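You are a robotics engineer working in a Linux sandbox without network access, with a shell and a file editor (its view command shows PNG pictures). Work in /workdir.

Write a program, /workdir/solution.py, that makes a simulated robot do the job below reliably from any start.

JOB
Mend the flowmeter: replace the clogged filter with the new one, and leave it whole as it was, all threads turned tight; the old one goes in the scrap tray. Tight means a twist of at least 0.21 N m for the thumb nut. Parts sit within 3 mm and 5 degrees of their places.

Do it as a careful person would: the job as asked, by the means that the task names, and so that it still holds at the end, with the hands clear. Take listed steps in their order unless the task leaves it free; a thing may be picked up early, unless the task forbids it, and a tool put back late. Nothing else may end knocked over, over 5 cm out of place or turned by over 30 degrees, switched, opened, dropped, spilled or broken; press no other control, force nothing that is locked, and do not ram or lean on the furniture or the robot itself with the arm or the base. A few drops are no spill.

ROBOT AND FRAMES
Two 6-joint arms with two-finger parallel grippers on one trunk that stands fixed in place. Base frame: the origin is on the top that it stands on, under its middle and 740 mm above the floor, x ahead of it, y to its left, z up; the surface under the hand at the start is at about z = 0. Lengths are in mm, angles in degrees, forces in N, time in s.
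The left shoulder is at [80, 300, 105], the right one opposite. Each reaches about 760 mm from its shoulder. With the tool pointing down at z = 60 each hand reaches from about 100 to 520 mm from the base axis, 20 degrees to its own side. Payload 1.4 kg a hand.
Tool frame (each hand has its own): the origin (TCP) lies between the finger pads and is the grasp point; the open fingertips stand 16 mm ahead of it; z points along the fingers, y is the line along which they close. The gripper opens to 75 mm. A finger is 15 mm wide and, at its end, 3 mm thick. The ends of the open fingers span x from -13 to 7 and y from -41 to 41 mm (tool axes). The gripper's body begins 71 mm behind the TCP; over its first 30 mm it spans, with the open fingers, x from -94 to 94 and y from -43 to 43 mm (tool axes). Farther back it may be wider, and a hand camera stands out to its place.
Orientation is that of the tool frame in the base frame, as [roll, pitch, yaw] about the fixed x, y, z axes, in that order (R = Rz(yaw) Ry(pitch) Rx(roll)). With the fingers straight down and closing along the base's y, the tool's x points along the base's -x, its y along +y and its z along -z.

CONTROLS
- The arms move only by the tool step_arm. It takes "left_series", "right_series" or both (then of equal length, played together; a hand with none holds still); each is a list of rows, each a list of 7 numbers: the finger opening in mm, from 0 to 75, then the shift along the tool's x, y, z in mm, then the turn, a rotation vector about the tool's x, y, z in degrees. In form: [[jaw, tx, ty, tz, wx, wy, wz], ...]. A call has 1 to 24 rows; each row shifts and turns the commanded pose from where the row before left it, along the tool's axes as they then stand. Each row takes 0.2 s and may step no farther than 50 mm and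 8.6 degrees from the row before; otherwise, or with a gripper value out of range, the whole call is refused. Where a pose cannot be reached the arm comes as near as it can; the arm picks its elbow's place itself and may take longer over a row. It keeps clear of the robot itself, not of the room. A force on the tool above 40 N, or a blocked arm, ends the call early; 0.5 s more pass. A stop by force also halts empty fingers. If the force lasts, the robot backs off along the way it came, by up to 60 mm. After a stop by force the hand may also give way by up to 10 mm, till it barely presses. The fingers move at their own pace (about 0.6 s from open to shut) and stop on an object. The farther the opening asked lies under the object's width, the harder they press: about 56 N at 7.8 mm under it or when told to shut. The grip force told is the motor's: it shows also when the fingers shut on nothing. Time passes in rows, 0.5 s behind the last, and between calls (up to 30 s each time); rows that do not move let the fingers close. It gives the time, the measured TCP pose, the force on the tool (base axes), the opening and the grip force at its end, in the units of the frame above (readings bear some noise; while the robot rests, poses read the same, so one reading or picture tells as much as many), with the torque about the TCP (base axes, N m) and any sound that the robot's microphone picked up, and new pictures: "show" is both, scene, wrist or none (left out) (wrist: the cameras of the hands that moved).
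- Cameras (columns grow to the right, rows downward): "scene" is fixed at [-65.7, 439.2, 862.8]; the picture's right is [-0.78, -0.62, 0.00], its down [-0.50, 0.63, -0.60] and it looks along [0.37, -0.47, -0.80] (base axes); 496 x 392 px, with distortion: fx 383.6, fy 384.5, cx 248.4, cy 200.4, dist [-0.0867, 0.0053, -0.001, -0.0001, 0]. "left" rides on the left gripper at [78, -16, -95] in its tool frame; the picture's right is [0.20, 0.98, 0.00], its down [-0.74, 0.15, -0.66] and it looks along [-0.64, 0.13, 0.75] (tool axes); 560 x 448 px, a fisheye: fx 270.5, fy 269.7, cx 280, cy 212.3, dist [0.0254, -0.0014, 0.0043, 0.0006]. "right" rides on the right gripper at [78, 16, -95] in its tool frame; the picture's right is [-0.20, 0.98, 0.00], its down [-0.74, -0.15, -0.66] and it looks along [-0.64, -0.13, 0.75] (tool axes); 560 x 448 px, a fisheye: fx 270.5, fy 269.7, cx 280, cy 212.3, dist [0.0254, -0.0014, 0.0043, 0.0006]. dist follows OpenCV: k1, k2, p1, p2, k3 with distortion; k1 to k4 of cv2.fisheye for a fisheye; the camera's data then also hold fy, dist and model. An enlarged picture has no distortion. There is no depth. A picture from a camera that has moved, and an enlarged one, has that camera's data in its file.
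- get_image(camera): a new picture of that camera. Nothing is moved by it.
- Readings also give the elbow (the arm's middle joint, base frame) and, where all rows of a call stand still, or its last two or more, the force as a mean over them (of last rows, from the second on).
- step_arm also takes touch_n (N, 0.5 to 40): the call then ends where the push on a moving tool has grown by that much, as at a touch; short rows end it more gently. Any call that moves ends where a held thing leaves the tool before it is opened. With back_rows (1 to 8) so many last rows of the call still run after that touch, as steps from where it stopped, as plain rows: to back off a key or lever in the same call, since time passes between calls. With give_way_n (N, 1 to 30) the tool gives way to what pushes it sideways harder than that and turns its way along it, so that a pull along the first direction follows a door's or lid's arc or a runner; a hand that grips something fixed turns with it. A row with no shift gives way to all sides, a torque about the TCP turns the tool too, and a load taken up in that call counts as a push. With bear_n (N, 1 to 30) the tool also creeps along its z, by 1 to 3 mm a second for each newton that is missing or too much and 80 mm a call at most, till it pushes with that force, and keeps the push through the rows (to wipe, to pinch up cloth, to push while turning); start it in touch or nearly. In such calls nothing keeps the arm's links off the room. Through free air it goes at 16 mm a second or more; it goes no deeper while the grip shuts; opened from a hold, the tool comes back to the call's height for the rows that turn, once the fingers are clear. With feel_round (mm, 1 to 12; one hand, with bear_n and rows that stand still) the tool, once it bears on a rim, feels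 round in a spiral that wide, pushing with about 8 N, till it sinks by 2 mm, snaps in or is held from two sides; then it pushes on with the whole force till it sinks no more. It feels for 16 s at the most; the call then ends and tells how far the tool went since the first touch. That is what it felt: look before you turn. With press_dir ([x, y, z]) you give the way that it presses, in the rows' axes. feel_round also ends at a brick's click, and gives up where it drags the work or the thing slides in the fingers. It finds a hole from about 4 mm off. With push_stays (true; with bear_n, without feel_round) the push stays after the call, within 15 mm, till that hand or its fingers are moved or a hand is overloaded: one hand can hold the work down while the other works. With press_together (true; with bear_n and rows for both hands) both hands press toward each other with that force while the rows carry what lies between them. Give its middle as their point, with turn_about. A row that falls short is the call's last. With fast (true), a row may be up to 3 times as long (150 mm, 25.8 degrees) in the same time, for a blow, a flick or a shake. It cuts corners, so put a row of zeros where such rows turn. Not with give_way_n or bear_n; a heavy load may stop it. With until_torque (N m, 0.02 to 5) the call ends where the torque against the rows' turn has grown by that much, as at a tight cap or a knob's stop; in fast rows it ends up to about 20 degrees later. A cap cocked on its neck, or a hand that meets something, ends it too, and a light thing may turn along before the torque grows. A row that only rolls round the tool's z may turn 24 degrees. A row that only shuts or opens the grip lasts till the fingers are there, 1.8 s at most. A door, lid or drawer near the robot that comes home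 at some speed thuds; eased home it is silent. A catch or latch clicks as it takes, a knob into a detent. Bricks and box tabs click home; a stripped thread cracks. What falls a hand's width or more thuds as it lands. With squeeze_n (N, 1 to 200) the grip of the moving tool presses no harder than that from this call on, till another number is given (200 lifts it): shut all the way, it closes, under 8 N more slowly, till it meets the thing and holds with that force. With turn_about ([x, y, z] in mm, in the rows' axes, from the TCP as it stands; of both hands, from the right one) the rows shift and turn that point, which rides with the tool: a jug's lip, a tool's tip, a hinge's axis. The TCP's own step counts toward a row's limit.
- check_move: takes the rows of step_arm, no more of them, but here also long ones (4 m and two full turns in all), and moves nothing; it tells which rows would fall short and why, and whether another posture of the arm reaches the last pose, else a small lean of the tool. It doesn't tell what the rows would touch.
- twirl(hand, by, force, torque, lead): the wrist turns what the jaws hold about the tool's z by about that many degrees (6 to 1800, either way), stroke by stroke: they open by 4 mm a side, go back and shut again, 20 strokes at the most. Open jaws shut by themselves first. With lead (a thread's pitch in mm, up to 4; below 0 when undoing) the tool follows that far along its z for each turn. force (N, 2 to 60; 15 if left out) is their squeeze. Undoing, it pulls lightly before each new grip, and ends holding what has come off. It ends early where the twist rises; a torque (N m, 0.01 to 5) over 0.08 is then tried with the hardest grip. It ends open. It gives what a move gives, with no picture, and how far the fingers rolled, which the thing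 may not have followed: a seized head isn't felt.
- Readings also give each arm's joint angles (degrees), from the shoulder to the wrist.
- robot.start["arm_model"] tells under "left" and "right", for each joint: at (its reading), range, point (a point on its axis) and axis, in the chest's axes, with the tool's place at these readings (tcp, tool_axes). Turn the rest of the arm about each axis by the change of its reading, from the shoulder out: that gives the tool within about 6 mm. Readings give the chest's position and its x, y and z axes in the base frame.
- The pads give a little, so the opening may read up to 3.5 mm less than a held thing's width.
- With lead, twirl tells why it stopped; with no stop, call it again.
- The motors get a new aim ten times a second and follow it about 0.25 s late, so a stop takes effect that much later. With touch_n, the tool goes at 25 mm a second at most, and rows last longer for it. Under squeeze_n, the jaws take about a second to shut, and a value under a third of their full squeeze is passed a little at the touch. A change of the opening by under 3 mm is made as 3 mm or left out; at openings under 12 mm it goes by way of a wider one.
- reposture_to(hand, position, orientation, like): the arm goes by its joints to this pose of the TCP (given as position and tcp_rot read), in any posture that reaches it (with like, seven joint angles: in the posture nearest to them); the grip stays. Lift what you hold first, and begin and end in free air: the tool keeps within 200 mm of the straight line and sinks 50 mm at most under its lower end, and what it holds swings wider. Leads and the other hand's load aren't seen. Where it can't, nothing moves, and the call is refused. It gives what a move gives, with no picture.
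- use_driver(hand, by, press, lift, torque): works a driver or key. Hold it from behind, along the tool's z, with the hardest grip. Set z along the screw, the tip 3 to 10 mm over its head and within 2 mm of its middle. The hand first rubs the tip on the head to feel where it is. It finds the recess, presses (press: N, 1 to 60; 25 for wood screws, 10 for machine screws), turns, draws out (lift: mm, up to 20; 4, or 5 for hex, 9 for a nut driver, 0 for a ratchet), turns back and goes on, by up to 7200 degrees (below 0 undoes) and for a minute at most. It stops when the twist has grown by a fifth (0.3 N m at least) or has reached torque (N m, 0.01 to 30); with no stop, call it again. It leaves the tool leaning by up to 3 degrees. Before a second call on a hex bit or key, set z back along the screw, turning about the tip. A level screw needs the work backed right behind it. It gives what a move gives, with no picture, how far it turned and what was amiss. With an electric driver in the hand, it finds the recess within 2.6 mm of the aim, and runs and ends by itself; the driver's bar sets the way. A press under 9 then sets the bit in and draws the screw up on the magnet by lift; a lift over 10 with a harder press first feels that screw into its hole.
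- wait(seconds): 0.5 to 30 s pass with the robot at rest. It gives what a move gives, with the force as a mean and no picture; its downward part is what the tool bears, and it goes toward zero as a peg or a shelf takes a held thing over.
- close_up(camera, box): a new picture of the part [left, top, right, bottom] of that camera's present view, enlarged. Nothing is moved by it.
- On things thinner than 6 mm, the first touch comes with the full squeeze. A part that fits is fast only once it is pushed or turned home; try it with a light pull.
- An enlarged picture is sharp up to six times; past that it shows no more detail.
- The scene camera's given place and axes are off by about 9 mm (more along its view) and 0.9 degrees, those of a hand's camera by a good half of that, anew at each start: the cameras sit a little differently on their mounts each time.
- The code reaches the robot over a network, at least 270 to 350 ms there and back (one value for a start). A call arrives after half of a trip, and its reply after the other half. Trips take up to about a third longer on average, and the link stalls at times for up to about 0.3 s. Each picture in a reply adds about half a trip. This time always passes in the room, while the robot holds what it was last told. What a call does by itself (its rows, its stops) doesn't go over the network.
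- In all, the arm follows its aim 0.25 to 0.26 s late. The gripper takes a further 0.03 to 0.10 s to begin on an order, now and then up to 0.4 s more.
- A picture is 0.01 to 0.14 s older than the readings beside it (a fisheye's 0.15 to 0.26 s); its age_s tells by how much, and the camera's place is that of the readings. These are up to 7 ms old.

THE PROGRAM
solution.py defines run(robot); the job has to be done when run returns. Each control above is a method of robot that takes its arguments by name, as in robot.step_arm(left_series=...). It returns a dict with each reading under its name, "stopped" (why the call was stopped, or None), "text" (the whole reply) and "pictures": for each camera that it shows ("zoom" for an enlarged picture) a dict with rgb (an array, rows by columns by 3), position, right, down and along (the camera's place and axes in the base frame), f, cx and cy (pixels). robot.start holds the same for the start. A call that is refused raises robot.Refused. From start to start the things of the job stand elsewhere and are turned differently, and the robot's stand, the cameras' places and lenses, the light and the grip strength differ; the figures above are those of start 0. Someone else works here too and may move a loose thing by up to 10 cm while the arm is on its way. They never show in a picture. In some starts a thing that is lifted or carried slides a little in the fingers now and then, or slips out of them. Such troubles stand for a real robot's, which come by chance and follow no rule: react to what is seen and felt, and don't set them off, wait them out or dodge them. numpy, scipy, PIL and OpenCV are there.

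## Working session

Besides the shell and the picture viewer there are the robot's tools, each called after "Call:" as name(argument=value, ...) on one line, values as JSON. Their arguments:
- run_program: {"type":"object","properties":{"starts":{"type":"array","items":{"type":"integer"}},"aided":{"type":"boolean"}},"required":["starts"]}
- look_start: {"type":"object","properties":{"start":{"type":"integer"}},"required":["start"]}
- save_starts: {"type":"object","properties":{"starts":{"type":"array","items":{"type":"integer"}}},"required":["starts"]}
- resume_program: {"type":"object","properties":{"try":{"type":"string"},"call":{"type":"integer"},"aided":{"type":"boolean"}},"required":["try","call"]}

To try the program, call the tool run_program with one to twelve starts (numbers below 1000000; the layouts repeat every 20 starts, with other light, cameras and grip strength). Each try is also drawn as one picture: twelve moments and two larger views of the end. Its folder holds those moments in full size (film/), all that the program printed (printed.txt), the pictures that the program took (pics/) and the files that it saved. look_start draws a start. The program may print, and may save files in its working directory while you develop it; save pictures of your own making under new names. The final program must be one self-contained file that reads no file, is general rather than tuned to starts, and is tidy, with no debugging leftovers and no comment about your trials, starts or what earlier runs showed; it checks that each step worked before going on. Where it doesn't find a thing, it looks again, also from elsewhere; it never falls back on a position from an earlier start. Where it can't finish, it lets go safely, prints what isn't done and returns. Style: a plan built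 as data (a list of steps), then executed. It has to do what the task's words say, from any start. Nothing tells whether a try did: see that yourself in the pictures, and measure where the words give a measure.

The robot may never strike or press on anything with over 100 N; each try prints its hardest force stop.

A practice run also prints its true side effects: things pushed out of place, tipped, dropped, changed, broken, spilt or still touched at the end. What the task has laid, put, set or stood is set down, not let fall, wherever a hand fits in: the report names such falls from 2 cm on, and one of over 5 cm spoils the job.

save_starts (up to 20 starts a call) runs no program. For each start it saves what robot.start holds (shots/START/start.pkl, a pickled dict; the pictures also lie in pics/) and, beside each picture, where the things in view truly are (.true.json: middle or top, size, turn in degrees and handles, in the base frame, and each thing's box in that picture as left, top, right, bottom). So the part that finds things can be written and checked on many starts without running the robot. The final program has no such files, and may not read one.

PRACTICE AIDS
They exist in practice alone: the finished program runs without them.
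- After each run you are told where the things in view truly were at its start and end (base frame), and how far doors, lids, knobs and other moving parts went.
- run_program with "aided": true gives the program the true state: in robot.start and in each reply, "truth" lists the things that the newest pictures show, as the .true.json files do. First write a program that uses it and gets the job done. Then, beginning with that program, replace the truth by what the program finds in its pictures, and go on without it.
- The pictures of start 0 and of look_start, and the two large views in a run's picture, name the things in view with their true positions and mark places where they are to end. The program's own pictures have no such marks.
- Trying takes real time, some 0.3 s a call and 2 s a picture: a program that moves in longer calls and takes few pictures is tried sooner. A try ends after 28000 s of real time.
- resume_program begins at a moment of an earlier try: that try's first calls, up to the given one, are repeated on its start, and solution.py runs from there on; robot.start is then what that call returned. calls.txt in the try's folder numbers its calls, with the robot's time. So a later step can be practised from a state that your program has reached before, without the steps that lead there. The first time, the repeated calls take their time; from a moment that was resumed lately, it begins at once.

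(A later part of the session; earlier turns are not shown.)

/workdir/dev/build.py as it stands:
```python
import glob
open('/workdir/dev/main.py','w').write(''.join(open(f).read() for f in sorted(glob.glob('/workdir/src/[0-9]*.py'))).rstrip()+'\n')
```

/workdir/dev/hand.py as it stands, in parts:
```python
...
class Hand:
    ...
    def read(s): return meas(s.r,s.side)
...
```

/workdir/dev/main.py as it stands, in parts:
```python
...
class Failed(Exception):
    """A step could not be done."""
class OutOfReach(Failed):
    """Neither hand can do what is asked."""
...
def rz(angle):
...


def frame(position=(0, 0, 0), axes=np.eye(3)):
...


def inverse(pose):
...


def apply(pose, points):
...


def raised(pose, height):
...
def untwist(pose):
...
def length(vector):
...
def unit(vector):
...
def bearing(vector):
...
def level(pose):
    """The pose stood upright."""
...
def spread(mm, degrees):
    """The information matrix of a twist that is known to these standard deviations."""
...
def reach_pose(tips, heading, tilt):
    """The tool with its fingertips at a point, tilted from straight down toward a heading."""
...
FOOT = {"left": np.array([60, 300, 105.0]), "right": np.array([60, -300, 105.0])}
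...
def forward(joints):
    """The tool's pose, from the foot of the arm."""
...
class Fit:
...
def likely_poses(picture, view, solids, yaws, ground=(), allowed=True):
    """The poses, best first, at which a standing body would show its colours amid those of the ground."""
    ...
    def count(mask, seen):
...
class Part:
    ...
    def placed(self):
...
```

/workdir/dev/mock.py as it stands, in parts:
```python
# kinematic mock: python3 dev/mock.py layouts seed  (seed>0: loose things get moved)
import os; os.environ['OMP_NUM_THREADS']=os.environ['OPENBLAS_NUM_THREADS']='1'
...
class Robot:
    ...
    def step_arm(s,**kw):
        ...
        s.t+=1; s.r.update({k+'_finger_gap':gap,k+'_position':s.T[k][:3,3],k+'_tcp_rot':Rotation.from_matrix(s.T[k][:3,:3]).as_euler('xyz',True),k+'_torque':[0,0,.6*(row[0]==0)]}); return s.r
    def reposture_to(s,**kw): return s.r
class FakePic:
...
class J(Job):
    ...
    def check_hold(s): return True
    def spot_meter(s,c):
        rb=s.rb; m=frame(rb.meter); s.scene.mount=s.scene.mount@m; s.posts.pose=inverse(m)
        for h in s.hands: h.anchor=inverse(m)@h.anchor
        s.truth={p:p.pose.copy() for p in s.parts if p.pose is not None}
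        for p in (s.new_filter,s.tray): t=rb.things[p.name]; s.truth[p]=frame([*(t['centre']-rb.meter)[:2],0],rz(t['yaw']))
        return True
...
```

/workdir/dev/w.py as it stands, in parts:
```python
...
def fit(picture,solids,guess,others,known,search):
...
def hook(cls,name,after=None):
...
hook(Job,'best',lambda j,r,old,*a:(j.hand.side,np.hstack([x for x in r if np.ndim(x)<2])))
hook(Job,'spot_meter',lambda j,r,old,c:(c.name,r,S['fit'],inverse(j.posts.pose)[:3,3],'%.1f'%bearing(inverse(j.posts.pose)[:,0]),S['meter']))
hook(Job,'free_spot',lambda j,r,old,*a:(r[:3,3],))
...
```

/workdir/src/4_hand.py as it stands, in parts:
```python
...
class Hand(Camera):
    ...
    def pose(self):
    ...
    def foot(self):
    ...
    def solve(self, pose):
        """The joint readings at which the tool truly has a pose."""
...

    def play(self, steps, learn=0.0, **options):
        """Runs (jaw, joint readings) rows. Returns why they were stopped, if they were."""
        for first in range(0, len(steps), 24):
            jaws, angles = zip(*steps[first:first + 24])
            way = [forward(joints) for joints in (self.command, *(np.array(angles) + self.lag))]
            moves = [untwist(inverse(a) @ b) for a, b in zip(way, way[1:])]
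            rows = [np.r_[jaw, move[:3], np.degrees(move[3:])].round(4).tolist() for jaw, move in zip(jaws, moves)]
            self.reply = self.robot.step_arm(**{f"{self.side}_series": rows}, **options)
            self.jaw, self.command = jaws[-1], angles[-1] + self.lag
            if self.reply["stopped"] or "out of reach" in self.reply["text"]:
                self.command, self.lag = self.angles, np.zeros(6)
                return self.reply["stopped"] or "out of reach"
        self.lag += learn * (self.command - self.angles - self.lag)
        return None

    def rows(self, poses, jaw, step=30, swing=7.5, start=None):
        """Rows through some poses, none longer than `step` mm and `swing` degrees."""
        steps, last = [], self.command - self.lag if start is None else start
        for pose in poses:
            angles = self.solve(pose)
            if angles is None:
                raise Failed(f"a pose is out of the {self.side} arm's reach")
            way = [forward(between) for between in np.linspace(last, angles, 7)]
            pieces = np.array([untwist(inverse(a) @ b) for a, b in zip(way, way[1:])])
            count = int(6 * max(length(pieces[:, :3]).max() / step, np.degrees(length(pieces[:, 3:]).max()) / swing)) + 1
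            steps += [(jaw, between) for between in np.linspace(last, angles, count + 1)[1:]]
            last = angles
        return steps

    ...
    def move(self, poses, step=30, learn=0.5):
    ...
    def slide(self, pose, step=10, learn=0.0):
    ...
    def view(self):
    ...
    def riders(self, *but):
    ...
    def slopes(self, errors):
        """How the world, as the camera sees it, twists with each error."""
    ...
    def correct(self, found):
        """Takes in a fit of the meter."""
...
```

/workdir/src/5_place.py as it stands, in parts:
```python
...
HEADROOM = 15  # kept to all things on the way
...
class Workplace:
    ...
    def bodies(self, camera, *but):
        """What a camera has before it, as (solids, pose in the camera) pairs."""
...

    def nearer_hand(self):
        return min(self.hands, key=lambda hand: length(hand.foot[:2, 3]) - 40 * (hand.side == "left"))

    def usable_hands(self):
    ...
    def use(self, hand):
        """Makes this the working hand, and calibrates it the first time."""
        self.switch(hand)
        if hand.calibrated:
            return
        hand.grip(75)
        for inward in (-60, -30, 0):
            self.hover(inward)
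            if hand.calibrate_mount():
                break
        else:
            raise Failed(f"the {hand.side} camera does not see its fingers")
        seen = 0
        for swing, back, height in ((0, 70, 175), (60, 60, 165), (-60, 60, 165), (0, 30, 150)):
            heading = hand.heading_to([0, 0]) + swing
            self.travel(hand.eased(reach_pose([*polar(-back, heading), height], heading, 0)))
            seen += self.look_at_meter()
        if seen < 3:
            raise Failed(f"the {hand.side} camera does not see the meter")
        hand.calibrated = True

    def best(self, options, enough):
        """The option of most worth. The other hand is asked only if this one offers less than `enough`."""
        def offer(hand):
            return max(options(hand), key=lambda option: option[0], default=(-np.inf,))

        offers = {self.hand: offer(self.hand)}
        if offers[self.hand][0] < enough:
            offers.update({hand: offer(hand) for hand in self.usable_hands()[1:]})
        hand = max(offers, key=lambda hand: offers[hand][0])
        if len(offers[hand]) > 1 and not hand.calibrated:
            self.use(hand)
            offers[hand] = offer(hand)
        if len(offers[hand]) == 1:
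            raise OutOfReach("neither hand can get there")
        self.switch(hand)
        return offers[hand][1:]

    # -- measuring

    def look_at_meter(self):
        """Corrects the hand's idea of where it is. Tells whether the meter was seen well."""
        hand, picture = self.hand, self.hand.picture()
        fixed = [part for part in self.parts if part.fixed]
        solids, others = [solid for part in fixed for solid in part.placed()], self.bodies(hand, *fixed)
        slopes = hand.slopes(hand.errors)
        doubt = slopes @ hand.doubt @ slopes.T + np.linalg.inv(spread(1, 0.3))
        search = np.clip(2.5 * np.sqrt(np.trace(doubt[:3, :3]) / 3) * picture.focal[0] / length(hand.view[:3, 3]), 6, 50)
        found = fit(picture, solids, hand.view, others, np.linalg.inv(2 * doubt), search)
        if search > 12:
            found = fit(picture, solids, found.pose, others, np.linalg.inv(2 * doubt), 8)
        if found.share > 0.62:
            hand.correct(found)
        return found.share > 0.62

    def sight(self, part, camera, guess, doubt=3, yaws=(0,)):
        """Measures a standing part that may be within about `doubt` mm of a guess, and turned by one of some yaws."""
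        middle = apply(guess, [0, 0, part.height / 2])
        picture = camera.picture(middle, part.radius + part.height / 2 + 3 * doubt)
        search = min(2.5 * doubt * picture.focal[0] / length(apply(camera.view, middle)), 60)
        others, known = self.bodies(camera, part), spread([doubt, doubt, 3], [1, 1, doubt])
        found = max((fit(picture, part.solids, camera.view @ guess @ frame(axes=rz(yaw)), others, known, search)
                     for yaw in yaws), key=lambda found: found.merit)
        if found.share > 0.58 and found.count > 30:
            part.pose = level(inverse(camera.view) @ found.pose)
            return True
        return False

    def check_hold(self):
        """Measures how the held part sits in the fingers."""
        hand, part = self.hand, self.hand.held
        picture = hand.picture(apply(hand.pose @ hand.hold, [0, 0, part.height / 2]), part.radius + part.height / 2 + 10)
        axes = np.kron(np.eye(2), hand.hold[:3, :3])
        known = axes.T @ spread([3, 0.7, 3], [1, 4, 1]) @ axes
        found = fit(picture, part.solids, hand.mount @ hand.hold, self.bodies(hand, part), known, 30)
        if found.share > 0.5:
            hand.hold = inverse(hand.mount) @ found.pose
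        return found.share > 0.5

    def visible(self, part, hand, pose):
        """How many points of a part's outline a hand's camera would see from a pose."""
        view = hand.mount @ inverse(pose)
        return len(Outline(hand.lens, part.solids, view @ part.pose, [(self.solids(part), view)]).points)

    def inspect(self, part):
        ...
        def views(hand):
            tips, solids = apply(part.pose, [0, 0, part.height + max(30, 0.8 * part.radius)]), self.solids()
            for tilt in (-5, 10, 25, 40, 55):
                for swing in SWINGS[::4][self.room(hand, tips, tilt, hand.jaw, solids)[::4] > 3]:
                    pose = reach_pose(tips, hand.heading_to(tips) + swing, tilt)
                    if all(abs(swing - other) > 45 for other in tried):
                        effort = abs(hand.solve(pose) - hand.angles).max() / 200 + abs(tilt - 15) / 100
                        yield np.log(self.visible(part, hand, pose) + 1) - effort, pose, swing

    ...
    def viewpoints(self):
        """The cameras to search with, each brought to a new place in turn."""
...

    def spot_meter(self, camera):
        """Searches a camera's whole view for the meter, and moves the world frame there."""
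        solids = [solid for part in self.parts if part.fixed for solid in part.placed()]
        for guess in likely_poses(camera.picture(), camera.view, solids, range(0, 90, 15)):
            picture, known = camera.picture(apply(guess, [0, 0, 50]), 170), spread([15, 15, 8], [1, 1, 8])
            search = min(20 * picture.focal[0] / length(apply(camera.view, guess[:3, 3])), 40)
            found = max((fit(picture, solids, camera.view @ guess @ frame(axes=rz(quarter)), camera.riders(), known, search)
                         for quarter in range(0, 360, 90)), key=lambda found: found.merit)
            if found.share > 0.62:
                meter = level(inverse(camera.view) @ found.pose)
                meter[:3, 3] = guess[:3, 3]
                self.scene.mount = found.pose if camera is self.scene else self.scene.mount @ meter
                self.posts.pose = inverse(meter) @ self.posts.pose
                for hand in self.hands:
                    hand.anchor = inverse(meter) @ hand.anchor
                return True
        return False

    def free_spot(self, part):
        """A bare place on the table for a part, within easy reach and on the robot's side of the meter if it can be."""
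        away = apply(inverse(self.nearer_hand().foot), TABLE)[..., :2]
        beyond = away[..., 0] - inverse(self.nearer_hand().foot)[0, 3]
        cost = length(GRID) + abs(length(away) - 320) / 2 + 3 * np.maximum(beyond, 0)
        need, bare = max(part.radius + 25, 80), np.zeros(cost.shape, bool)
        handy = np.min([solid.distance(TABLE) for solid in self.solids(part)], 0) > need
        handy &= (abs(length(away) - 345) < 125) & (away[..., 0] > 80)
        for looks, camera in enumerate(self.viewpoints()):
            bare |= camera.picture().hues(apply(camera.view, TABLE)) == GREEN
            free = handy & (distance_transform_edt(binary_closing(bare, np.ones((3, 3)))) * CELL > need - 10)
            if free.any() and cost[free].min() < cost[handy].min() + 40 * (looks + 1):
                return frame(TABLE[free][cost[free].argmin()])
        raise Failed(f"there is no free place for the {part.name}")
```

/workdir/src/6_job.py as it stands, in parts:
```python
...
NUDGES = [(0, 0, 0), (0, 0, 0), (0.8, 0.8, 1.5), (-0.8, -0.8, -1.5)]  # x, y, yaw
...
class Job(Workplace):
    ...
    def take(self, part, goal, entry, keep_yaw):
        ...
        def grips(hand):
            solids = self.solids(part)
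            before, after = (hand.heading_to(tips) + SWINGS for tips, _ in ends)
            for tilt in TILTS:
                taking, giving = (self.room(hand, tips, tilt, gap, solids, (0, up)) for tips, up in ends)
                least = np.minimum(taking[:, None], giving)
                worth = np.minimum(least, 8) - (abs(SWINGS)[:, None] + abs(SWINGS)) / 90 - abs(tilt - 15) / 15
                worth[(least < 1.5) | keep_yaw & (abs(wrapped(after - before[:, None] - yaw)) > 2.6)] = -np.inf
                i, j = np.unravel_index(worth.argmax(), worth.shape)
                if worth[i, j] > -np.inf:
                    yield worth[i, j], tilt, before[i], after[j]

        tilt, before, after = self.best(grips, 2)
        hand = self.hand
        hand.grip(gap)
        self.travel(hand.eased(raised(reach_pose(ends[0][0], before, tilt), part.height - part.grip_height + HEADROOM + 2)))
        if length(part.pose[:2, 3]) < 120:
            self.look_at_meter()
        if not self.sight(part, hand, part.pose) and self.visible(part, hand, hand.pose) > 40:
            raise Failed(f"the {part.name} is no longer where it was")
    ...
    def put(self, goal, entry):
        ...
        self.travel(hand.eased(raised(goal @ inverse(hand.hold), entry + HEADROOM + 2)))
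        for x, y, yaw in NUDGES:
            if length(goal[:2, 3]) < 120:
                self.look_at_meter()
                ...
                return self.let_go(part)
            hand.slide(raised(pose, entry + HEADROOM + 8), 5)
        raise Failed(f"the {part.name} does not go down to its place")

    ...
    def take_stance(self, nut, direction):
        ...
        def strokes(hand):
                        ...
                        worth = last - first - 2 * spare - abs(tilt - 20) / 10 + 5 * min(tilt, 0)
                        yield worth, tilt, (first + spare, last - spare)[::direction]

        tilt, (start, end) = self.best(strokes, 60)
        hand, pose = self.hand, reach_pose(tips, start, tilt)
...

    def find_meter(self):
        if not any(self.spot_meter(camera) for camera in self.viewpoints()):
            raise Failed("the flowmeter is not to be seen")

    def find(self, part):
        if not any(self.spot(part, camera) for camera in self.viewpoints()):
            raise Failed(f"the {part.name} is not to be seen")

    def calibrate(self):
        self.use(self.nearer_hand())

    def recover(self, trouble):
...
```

View /workdir/view/a.png

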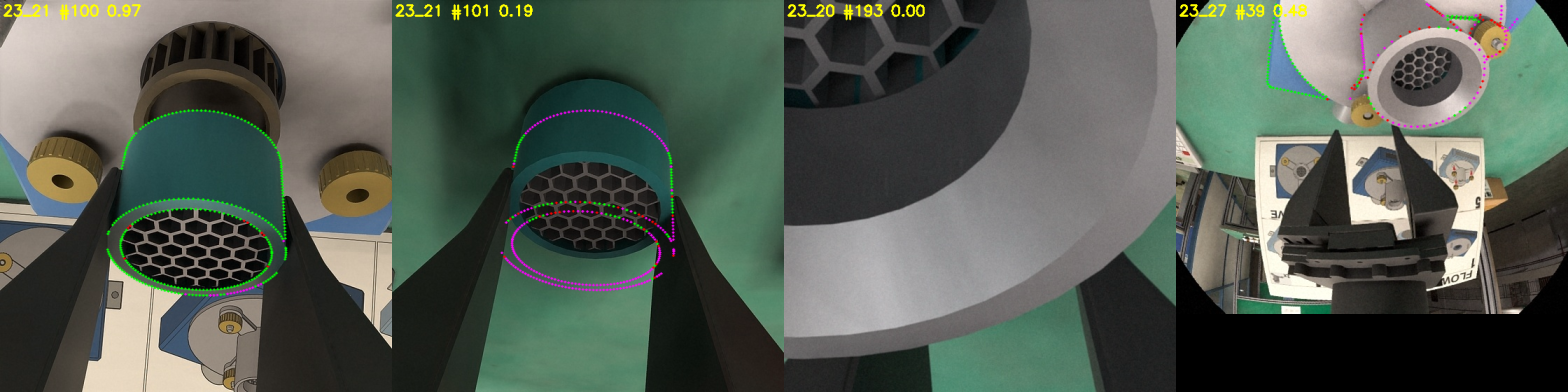

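```bash
cd /workdir; python3 - <<'E'
def sub(f,a,b):
    s=open(f).read(); assert s.count(a)==1,(f,a,s.count(a)); open(f,'w').write(s.replace(a,b))
def between(f,a,b,new):
    s=open(f).read(); i=s.index(a); j=s.index(b,i); open(f,'w').write(s[:i]+new+s[j:])
f='src/4_hand.py'
between(f,'    def play(','    def rows(','''    def series(self, steps):
        """The robot's rows for (jaw, joint readings) steps."""
        way = [forward(joints) for joints in (self.command, *(angles + self.lag for _, angles in steps))]
        moves = [untwist(inverse(a) @ b) for a, b in zip(way, way[1:])]
        rows = [np.r_[jaw, move[:3], np.degrees(move[3:])].round(4).tolist() for (jaw, _), move in zip(steps, moves)]
        return {f"{self.side}_series": rows}

    def allows(self, pose):
        """Asks the robot whether its own body leaves room for a pose."""
        angles = self.solve(pose)
        if angles is None:
            return False
        steps = [(self.jaw, between) for between in np.linspace(self.command - self.lag, angles, 25)[1:]]
        return "fall short" not in self.robot.check_move(**self.series(steps))["text"]

    def play(self, steps, learn=0.0, **options):
        """Runs (jaw, joint readings) steps. Returns why they were stopped, if they were."""
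        for first in range(0, len(steps), 24):
            self.reply = self.robot.step_arm(**self.series(steps[first:first + 24]), **options)
            self.jaw, angles = steps[first:first + 24][-1]
            self.command = angles + self.lag
            if self.reply["stopped"] or "out of reach" in self.reply["text"]:
                self.command, self.lag = self.angles, np.zeros(6)
                return self.reply["stopped"] or "out of reach"
        self.lag = self.lag + learn * (self.command - self.angles - self.lag)
        return None

''')
sub(f,'''        """Rows through some poses, none''','''        """Steps through some poses, none''')
f='src/5_place.py'
between(f,'    def best(','    # -- measuring','''    def allowed(self, pose):
        """Whether the working hand may take a pose, even if it comes a little nearer to the robot than planned."""
        toward = min((post.at - pose[:2, 3] for post in self.posts.placed()), key=length)
        return length(toward) > 260 or self.hand.allows(frame([*9 * unit(toward), -3]) @ pose)

    def best(self, options, enough):
        """Chooses a hand, and the choice of most worth among its (worth, poses, choice) options.

        The other hand is asked only if the working one offers less than `enough`.
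        """
        @cache
        def ranked(hand, calibrated):
            return sorted(options(hand), key=lambda option: -option[0])

        def offer(hand):
            return max((option[0] for option in ranked(hand, hand.calibrated)), default=-np.inf)

        hands = self.usable_hands()
        for hand in hands if offer(self.hand) >= enough else sorted(hands, key=offer, reverse=True):
            if offer(hand) > -np.inf:
                self.use(hand)
                for _, poses, choice in ranked(hand, True)[:150]:
                    if all(self.allowed(pose) for pose in poses):
                        return choice
        raise OutOfReach("neither hand can get there")

''')
between(f,'''        doubt = slopes @ hand.doubt @ slopes.T''','    def sight(','''        for slack in (1, 4):
            doubt = slopes @ hand.doubt @ slopes.T + np.linalg.inv(spread(slack, 0.3 * slack))
            search = 2.5 * np.sqrt(np.trace(doubt[:3, :3]) / 3) * picture.focal[0] / length(hand.view[:3, 3])
            found = fit(picture, solids, hand.view, others, np.linalg.inv(2 * doubt), np.clip(search, 6, 50))
            if search > 12:
                found = fit(picture, solids, found.pose, others, np.linalg.inv(2 * doubt), 8)
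            if found.share > 0.62:
                hand.correct(found)
                return True
        return False

''')
between(f,'''        picture = hand.picture(apply(hand.pose @ hand.hold''','    def visible(','''        picture = hand.picture(apply(hand.pose @ hand.hold, [0, 0, part.height / 2]), part.radius + part.height / 2 + 10)
        axes = np.kron(np.eye(2), hand.hold[:3, :3])
        known, found = axes.T @ spread([3, 0.7, 3], [1, 4, 1]) @ axes, Fit(None)
        for slid in (0, 6, 12, -6):
            if found.share < 0.7:
                guess = hand.mount @ hand.hold @ frame([0, 0, -slid])
                found = max(found, fit(picture, part.solids, guess, self.bodies(hand, part), known, 30),
                            key=lambda found: found.merit)
        if found.share > 0.5:
            hand.hold = inverse(hand.mount) @ found.pose
        return found.share > 0.5

''')
sub(f,'''+ 1) - effort, pose, swing''','''+ 1) - effort, [pose], (pose, swing)''')
sub(f,'''            seen += self.look_at_meter()
''','''            if not self.look_at_meter():
                meter = None if seen else self.spot_meter(hand)
                if meter is None:
                    continue
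                hand.anchor = frame(-inverse(hand.view)[:3, :3] @ (meter - hand.view)[:3, 3] * [1, 1, 0]) @ hand.anchor
            seen += 1
''')
between(f,'    def spot_meter(','    def free_spot(','''    def spot_meter(self, camera):
        """Searches a camera's whole view for the meter. Returns its pose in the camera's frame, if it is there."""
        solids = [solid for part in self.parts if part.fixed for solid in part.placed()]
        for guess in likely_poses(camera.picture(), camera.view, solids, range(0, 90, 15)):
            picture, known = camera.picture(apply(guess, [0, 0, 50]), 170), spread([15, 15, 8], [1, 1, 8])
            search = min(20 * picture.focal[0] / length(apply(camera.view, guess[:3, 3])), 40)
            found = max((fit(picture, solids, camera.view @ guess @ frame(axes=rz(quarter)), camera.riders(), known, search)
                         for quarter in range(0, 360, 90)), key=lambda found: found.merit)
            if found.share > 0.62:
                return found.pose
        return None

''')
s=open(f).read()
a=s.index('            if not self.look_at_meter():\n                meter = None'); b=s.index('        if seen < 3:')
s=s[:a]+'''            if self.look_at_meter():
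                seen += 1
            elif not seen and (meter := self.spot_meter(hand)) is not None:
                hand.anchor = frame([*-(inverse(hand.view) @ meter)[:2, 3], 0]) @ hand.anchor
'''+s[b:]
open(f,'w').write(s)
sub(f,'''    def nearer_hand(self):''','''    def move_robot(self, motion, hands):
        """Corrects where the robot is thought to stand."""
        self.posts.pose = motion @ self.posts.pose
        for hand in hands:
            hand.anchor = motion @ hand.anchor

    def nearer_hand(self):''')
f='src/6_job.py'
between(f,'''                i, j = np.unravel_index(worth.argmax()''','''        tilt, before, after = self.best''','''                for i, j in enumerate(worth.argmax(1)):
                    if worth[i, j] > -np.inf and (i % 3 == 0 or worth[i, j] == worth.max()):
                        poses = [reach_pose(tips, heading, tilt) for (tips, _), heading in zip(ends, (before[i], after[j]))]
                        yield worth[i, j], poses, (tilt, before[i], after[j])

''')
sub(f,'''                        yield worth, tilt, (first + spare, last - spare)[::direction]

        tilt, (start, end) = self.best(strokes, 60)''','''                        headings = np.linspace(first + spare, last - spare, 5)[::direction]
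                        yield worth, [reach_pose(low, heading, tilt) for heading in headings], (tilt, *headings[[0, -1]])

        tilt, start, end = self.best(strokes, 60)''')
sub(f,'''        for x, y, yaw in NUDGES:
''','''        lag = hand.lag
        for x, y, yaw in NUDGES:
''')
sub(f,'''            hand.slide(raised(pose, entry + HEADROOM + 8), 5)
''','''            hand.lag = lag
            hand.slide(raised(pose, entry + HEADROOM + 8), 5)
''')
between(f,'    def find_meter(','    def find(','''    def find_meter(self):
        """Moves the world frame to the meter."""
        for camera in self.viewpoints():
            if (seen := self.spot_meter(camera)) is not None:
                meter = level(inverse(camera.view) @ seen)
                meter[2, 3] = 0
                self.scene.mount = seen if camera is self.scene else self.scene.mount @ meter
                return self.move_robot(inverse(meter), self.hands)
        raise Failed("the flowmeter is not to be seen")

''')
sub(f,'''        self.use(self.nearer_hand())''','''        hand = self.nearer_hand()
        self.use(hand)
        shift = hand.foot[:2, 3] - apply(self.posts.pose, FOOT[hand.side])[:2]
        self.move_robot(frame([*shift, 0]), self.usable_hands()[1:])''')
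f='dev/w.py'
sub(f,'''hook(Job,'spot_meter',lambda j,r,old,c:(c.name,r,S['fit'],inverse(j.posts.pose)[:3,3],'%.1f'%bearing(inverse(j.posts.pose)[:,0]),S['meter']))''','''hook(Job,'spot_meter',lambda j,r,old,c:(c.name,r is not None,S['fit']))
hook(Job,'move_robot',lambda j,r,old,*a:(inverse(j.posts.pose)[:3,3],'%.1f'%bearing(inverse(j.posts.pose)[:,0]),S['meter']))
hook(Hand,'allows',lambda h,r,old,*a:('no',) if not r else None)''')
f='dev/mock.py'
sub(f,'''    def spot_meter(s,c):''','''    def find_meter(s):''')
sub(f,'''    def reposture_to(''','''    def check_move(s,**kw): return dict(text='')
    def reposture_to(''')
E
python3 dev/build.py; (python3 dev/mock.py '[7,15]' 0 > /tmp/a.txt 2>&1 &) ; timeout 575 python3 dev/mock.py '[11,0]' 0 > /tmp/b.txt 2>&1; sleep 8; uniq /tmp/a.txt; uniq /tmp/b.txt
```

```text
7 t697 rt39 L L L nozzle@[155. -50.] L htener@[360. 205.] L R R R R R R R {'stroke': (50, 5, 'spin')}
15 t690 rt45 L L L nozzle@[310. 430.] L htener@[335.  -5.] L L R R L L L L {}
11 t630 rt40 L  nut 2@[275. 455.] L L nozzle@[315. 575.] L htener@[340.  45.] L L L L L L L L {'stroke': (65, 6, 'spin')}
0 t697 rt42 L L L nozzle@[310. 280.] L htener@[ 175. -115.] L R R R R R L L {}
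```

```bash
cd /workdir; ls; cat solution.py; wc -l src/*.py dev/main.py; cat dev/w.py
```

```text
dev
pics
runs
shots
solution.py
src
src_old
start0
view
import sys; sys.path.insert(0,'/workdir/dev')
from w import *
def run(robot): go(robot)
   162 src/1_geometry.py
   351 src/2_vision.py
    93 src/3_models.py
   225 src/4_hand.py
   284 src/5_place.py
   305 src/6_job.py
    52 src/7_plan.py
  1472 dev/main.py
  2944 total
# dev wrapper: logging, truth, state saving
import sys,pickle,time,functools
import main as M
from main import *
np.set_printoptions(precision=1,suppress=True,linewidth=200)
T00=time.time(); LOG=[]; OUT=open('trace.txt','w'); S=dict(calls=0,t=0,truth={},job=None,meter=None,depth=0)
def say(*a): print('%6.1f'%S['t'],' '*S['depth'],*a,file=OUT,flush=True)
class Spy:
    def __init__(s,robot): s.r=robot; s.start=robot.start; s.Refused=robot.Refused
    def __getattr__(s,n):
        f=getattr(s.r,n)
        def g(**kw):
            r=f(**kw); S['calls']+=1; S['t']=r.get('time_s',S['t'])
            if r.get('truth'): S['now']=r['truth']
            if r.get('stopped') or 'out of reach' in r['text']: say('!!',n,r['stopped'],[l for l in r['text'].split('\n') if not l.startswith(('right_','left_','chest','time'))])
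            elif 'sound' in r['text'] or 'heard' in r['text']: say('!!',[l for l in r['text'].split('\n') if not l.startswith(('right_','left_','chest','time'))])
            return r
        return g
def truth(part):
    if S['meter'] is None or 'now' not in S: return None
    L=[t for t in S['now'] if part.name.startswith(t['name']) and 'centre' in t]
    if not L: return None
    return L
def versus(part,pose):
    L=truth(part)
    if not L: return ''
    c=apply(pose,[17 if 'nozzle' in part.name else 0,0,part.solids[0].top/2 if hasattr(part.solids[0],'top') else 20])
    t=min(L,key=lambda t:length(np.array(t['centre'])-S['meter']-c))
    return 'err%s yaw %s tilt %s'%(c-(np.array(t['centre'])-S['meter']),t['yaw']+90,t['tilt'])
_fit=M.fit
def fit(picture,solids,guess,others,known,search):
    r=_fit(picture,solids,guess,others,known,search)
    LOG.append(dict(t=S['t'],pic={**picture.__dict__,'rgb':cv2.imencode('.jpg',picture.rgb.astype(np.uint8),[1,95])[1]},solids=solids,guess=guess,others=others,known=known,search=search,fit=r,who=sys._getframe(1).f_code.co_name))
    S['fit']='#%d share %.2f n %d'%(len(LOG)-1,r.share,r.count); return r
M.fit=fit
def hook(cls,name,after=None):
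    f=getattr(cls,name)
    def g(self,*a,**k):
        if not after: say(name,*[x.name for x in a if isinstance(x,Part)]); S['depth']+=1
        S['fit']=''; old=self.hand.pose if cls is Job else None
        try: r=f(self,*a,**k)
        except Exception as e: say('EXC',name,repr(e)); raise
        finally:
            if not after: S['depth']-=1
        o=after and after(self,r,old,*a)
        if o: say(name,*o)
        return r
    setattr(cls,name,g)
def d6(T): v=untwist(T); return np.r_[v[:3],np.degrees(v[3:])]
hook(Job,'look_at_meter',lambda j,r,old:(r,S['fit'],d6(inverse(old)@j.hand.pose)))
hook(Job,'sight',lambda j,r,old,p,c,*a:(p.name,c.name,r,S['fit'],*((p.pose[:3,3],'%.1f'%bearing(p.pose[:,0]),versus(p,p.pose)) if r else ())))
hook(Job,'check_hold',lambda j,r,old,*a:(r,S['fit'],(j.hand.pose@j.hand.hold)[:3,3],'lean %.1f'%lean(j.hand.pose@j.hand.hold),'yaw %.1f'%bearing((j.hand.pose@j.hand.hold)[:,0]),'hold',j.hand.hold[:3,3],versus(j.hand.held,j.hand.pose@j.hand.hold)))
hook(Job,'best',lambda j,r,old,*a:(j.hand.side,np.hstack([x for x in r if np.ndim(x)<2])))
hook(Job,'spot_meter',lambda j,r,old,c:(c.name,r is not None,S['fit']))
hook(Job,'move_robot',lambda j,r,old,*a:(inverse(j.posts.pose)[:3,3],'%.1f'%bearing(inverse(j.posts.pose)[:,0]),S['meter']))
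hook(Hand,'allows',lambda h,r,old,*a:('no',) if not r else None)
hook(Job,'free_spot',lambda j,r,old,*a:(r[:3,3],))
hook(Job,'travel',lambda j,r,old,g,*a:(j.hand.side,apply(g,FINGERTIPS),'off',j.hand.pose[:3,3]-g[:3,3],'lag',j.hand.lag))
hook(Hand,'ease_down',lambda h,r,old,p,*a:(apply(p,FINGERTIPS),'off',h.pose[:3,3]-p[:3,3]))
hook(Hand,'slide',lambda h,r,old,p,*a:(apply(p,FINGERTIPS),'off',h.pose[:3,3]-p[:3,3],'F',h.sense('wrist_force')) if sys._getframe(2).f_code.co_name!='ease_down' else None)
hook(Hand,'move',lambda h,r,old,p,*a:('tz',h.sense('torque')[2],'gap',h.sense('finger_gap'),'yawlag %.1f'%wrapped(bearing(h.pose[:,1])-bearing(p[-1][:,1])),'off',h.pose[:3,3]-p[-1][:3,3],'F',h.sense('wrist_force')) if sys._getframe(2).f_code.co_name=='tighten' else None)
hook(Hand,'grip',lambda h,r,old,*a:(a,h.sense('finger_gap'),h.sense('grasp_force')))
hook(Hand,'synchronise',lambda h,r,old,*a:(h.lag,))
hook(Hand,'calibrate_mount',lambda h,r,old,*a:(r,S['fit']))
for n in 'locate use take_stance spin take put let_go tighten spot recover drop_out lies_at swing_back'.split(): hook(Job,n)
def cams(job): return job.hands+[job.scene]
def mark(job,tag):
    rb=job.scene.robot
    for h in cams(job): h.robot=None
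    pickle.dump((job,S['calls'],S['meter'],tag),open(f"state_{S['calls']}.pkl",'wb'))
    for h in cams(job): h.robot=rb
    say('== MARK',tag,'call',S['calls'],'rt %.0f'%(time.time()-T00))
def finish(): pickle.dump(LOG,open('fits.pkl','wb'))
def go(robot,resume=None,last=None,extra=None):
    rb=Spy(robot); first=0
    if resume:
        job,S['calls'],S['meter'],(first,_)=pickle.load(open(f'/workdir/runs/{resume[0]}/state_{resume[1]}.pkl','rb'))
        for h in cams(job): h.robot=rb
    else:
        tr={t['name']:t for t in robot.start.get('truth') or []}
        if 'inlet nozzle' in tr: S['meter']=((np.array(tr['inlet nozzle']['centre'])-[17,0,93])/10).round()*10
        job=Job(rb)
    try:
        steps=plan(job)
        for i in range(first,last or len(steps)):
            mark(job,(i,steps[i][0]))
            if execute(job,steps[i:i+1]): print('NOT DONE',steps[i][0]); break
        else: mark(job,(last,'end')); print('done t=%.0f'%S['t'])
        if extra: extra(job)
    finally: finish()
    return job
PICS=[]
def shot(job,tag,around=None,radius=60):
    h=job.hand; p=h.picture(around,radius)
    PICS.append(dict(tag=tag,pic={**p.__dict__,'rgb':p.rgb.astype(np.uint8)},view=h.view,mount=h.mount,gap=h.sense('finger_gap'),truth=S.get('now'),meter=S['meter'],hold=h.hold)); pickle.dump(PICS,open('shots.pkl','wb'))
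def tour(job,tag,at,radius,views=((0,10,45),(60,25,35),(-60,25,35),(0,40,20))):
    h=job.hand; at=np.array(at,float)
    for swing,tilt,up in views:
        job.travel(h.eased(reach_pose(at+[0,0,up+radius/2],h.heading_to(at)+swing,tilt)))
        if length(at[:2])<120: job.look_at_meter()
        shot(job,tag,at,radius)
```

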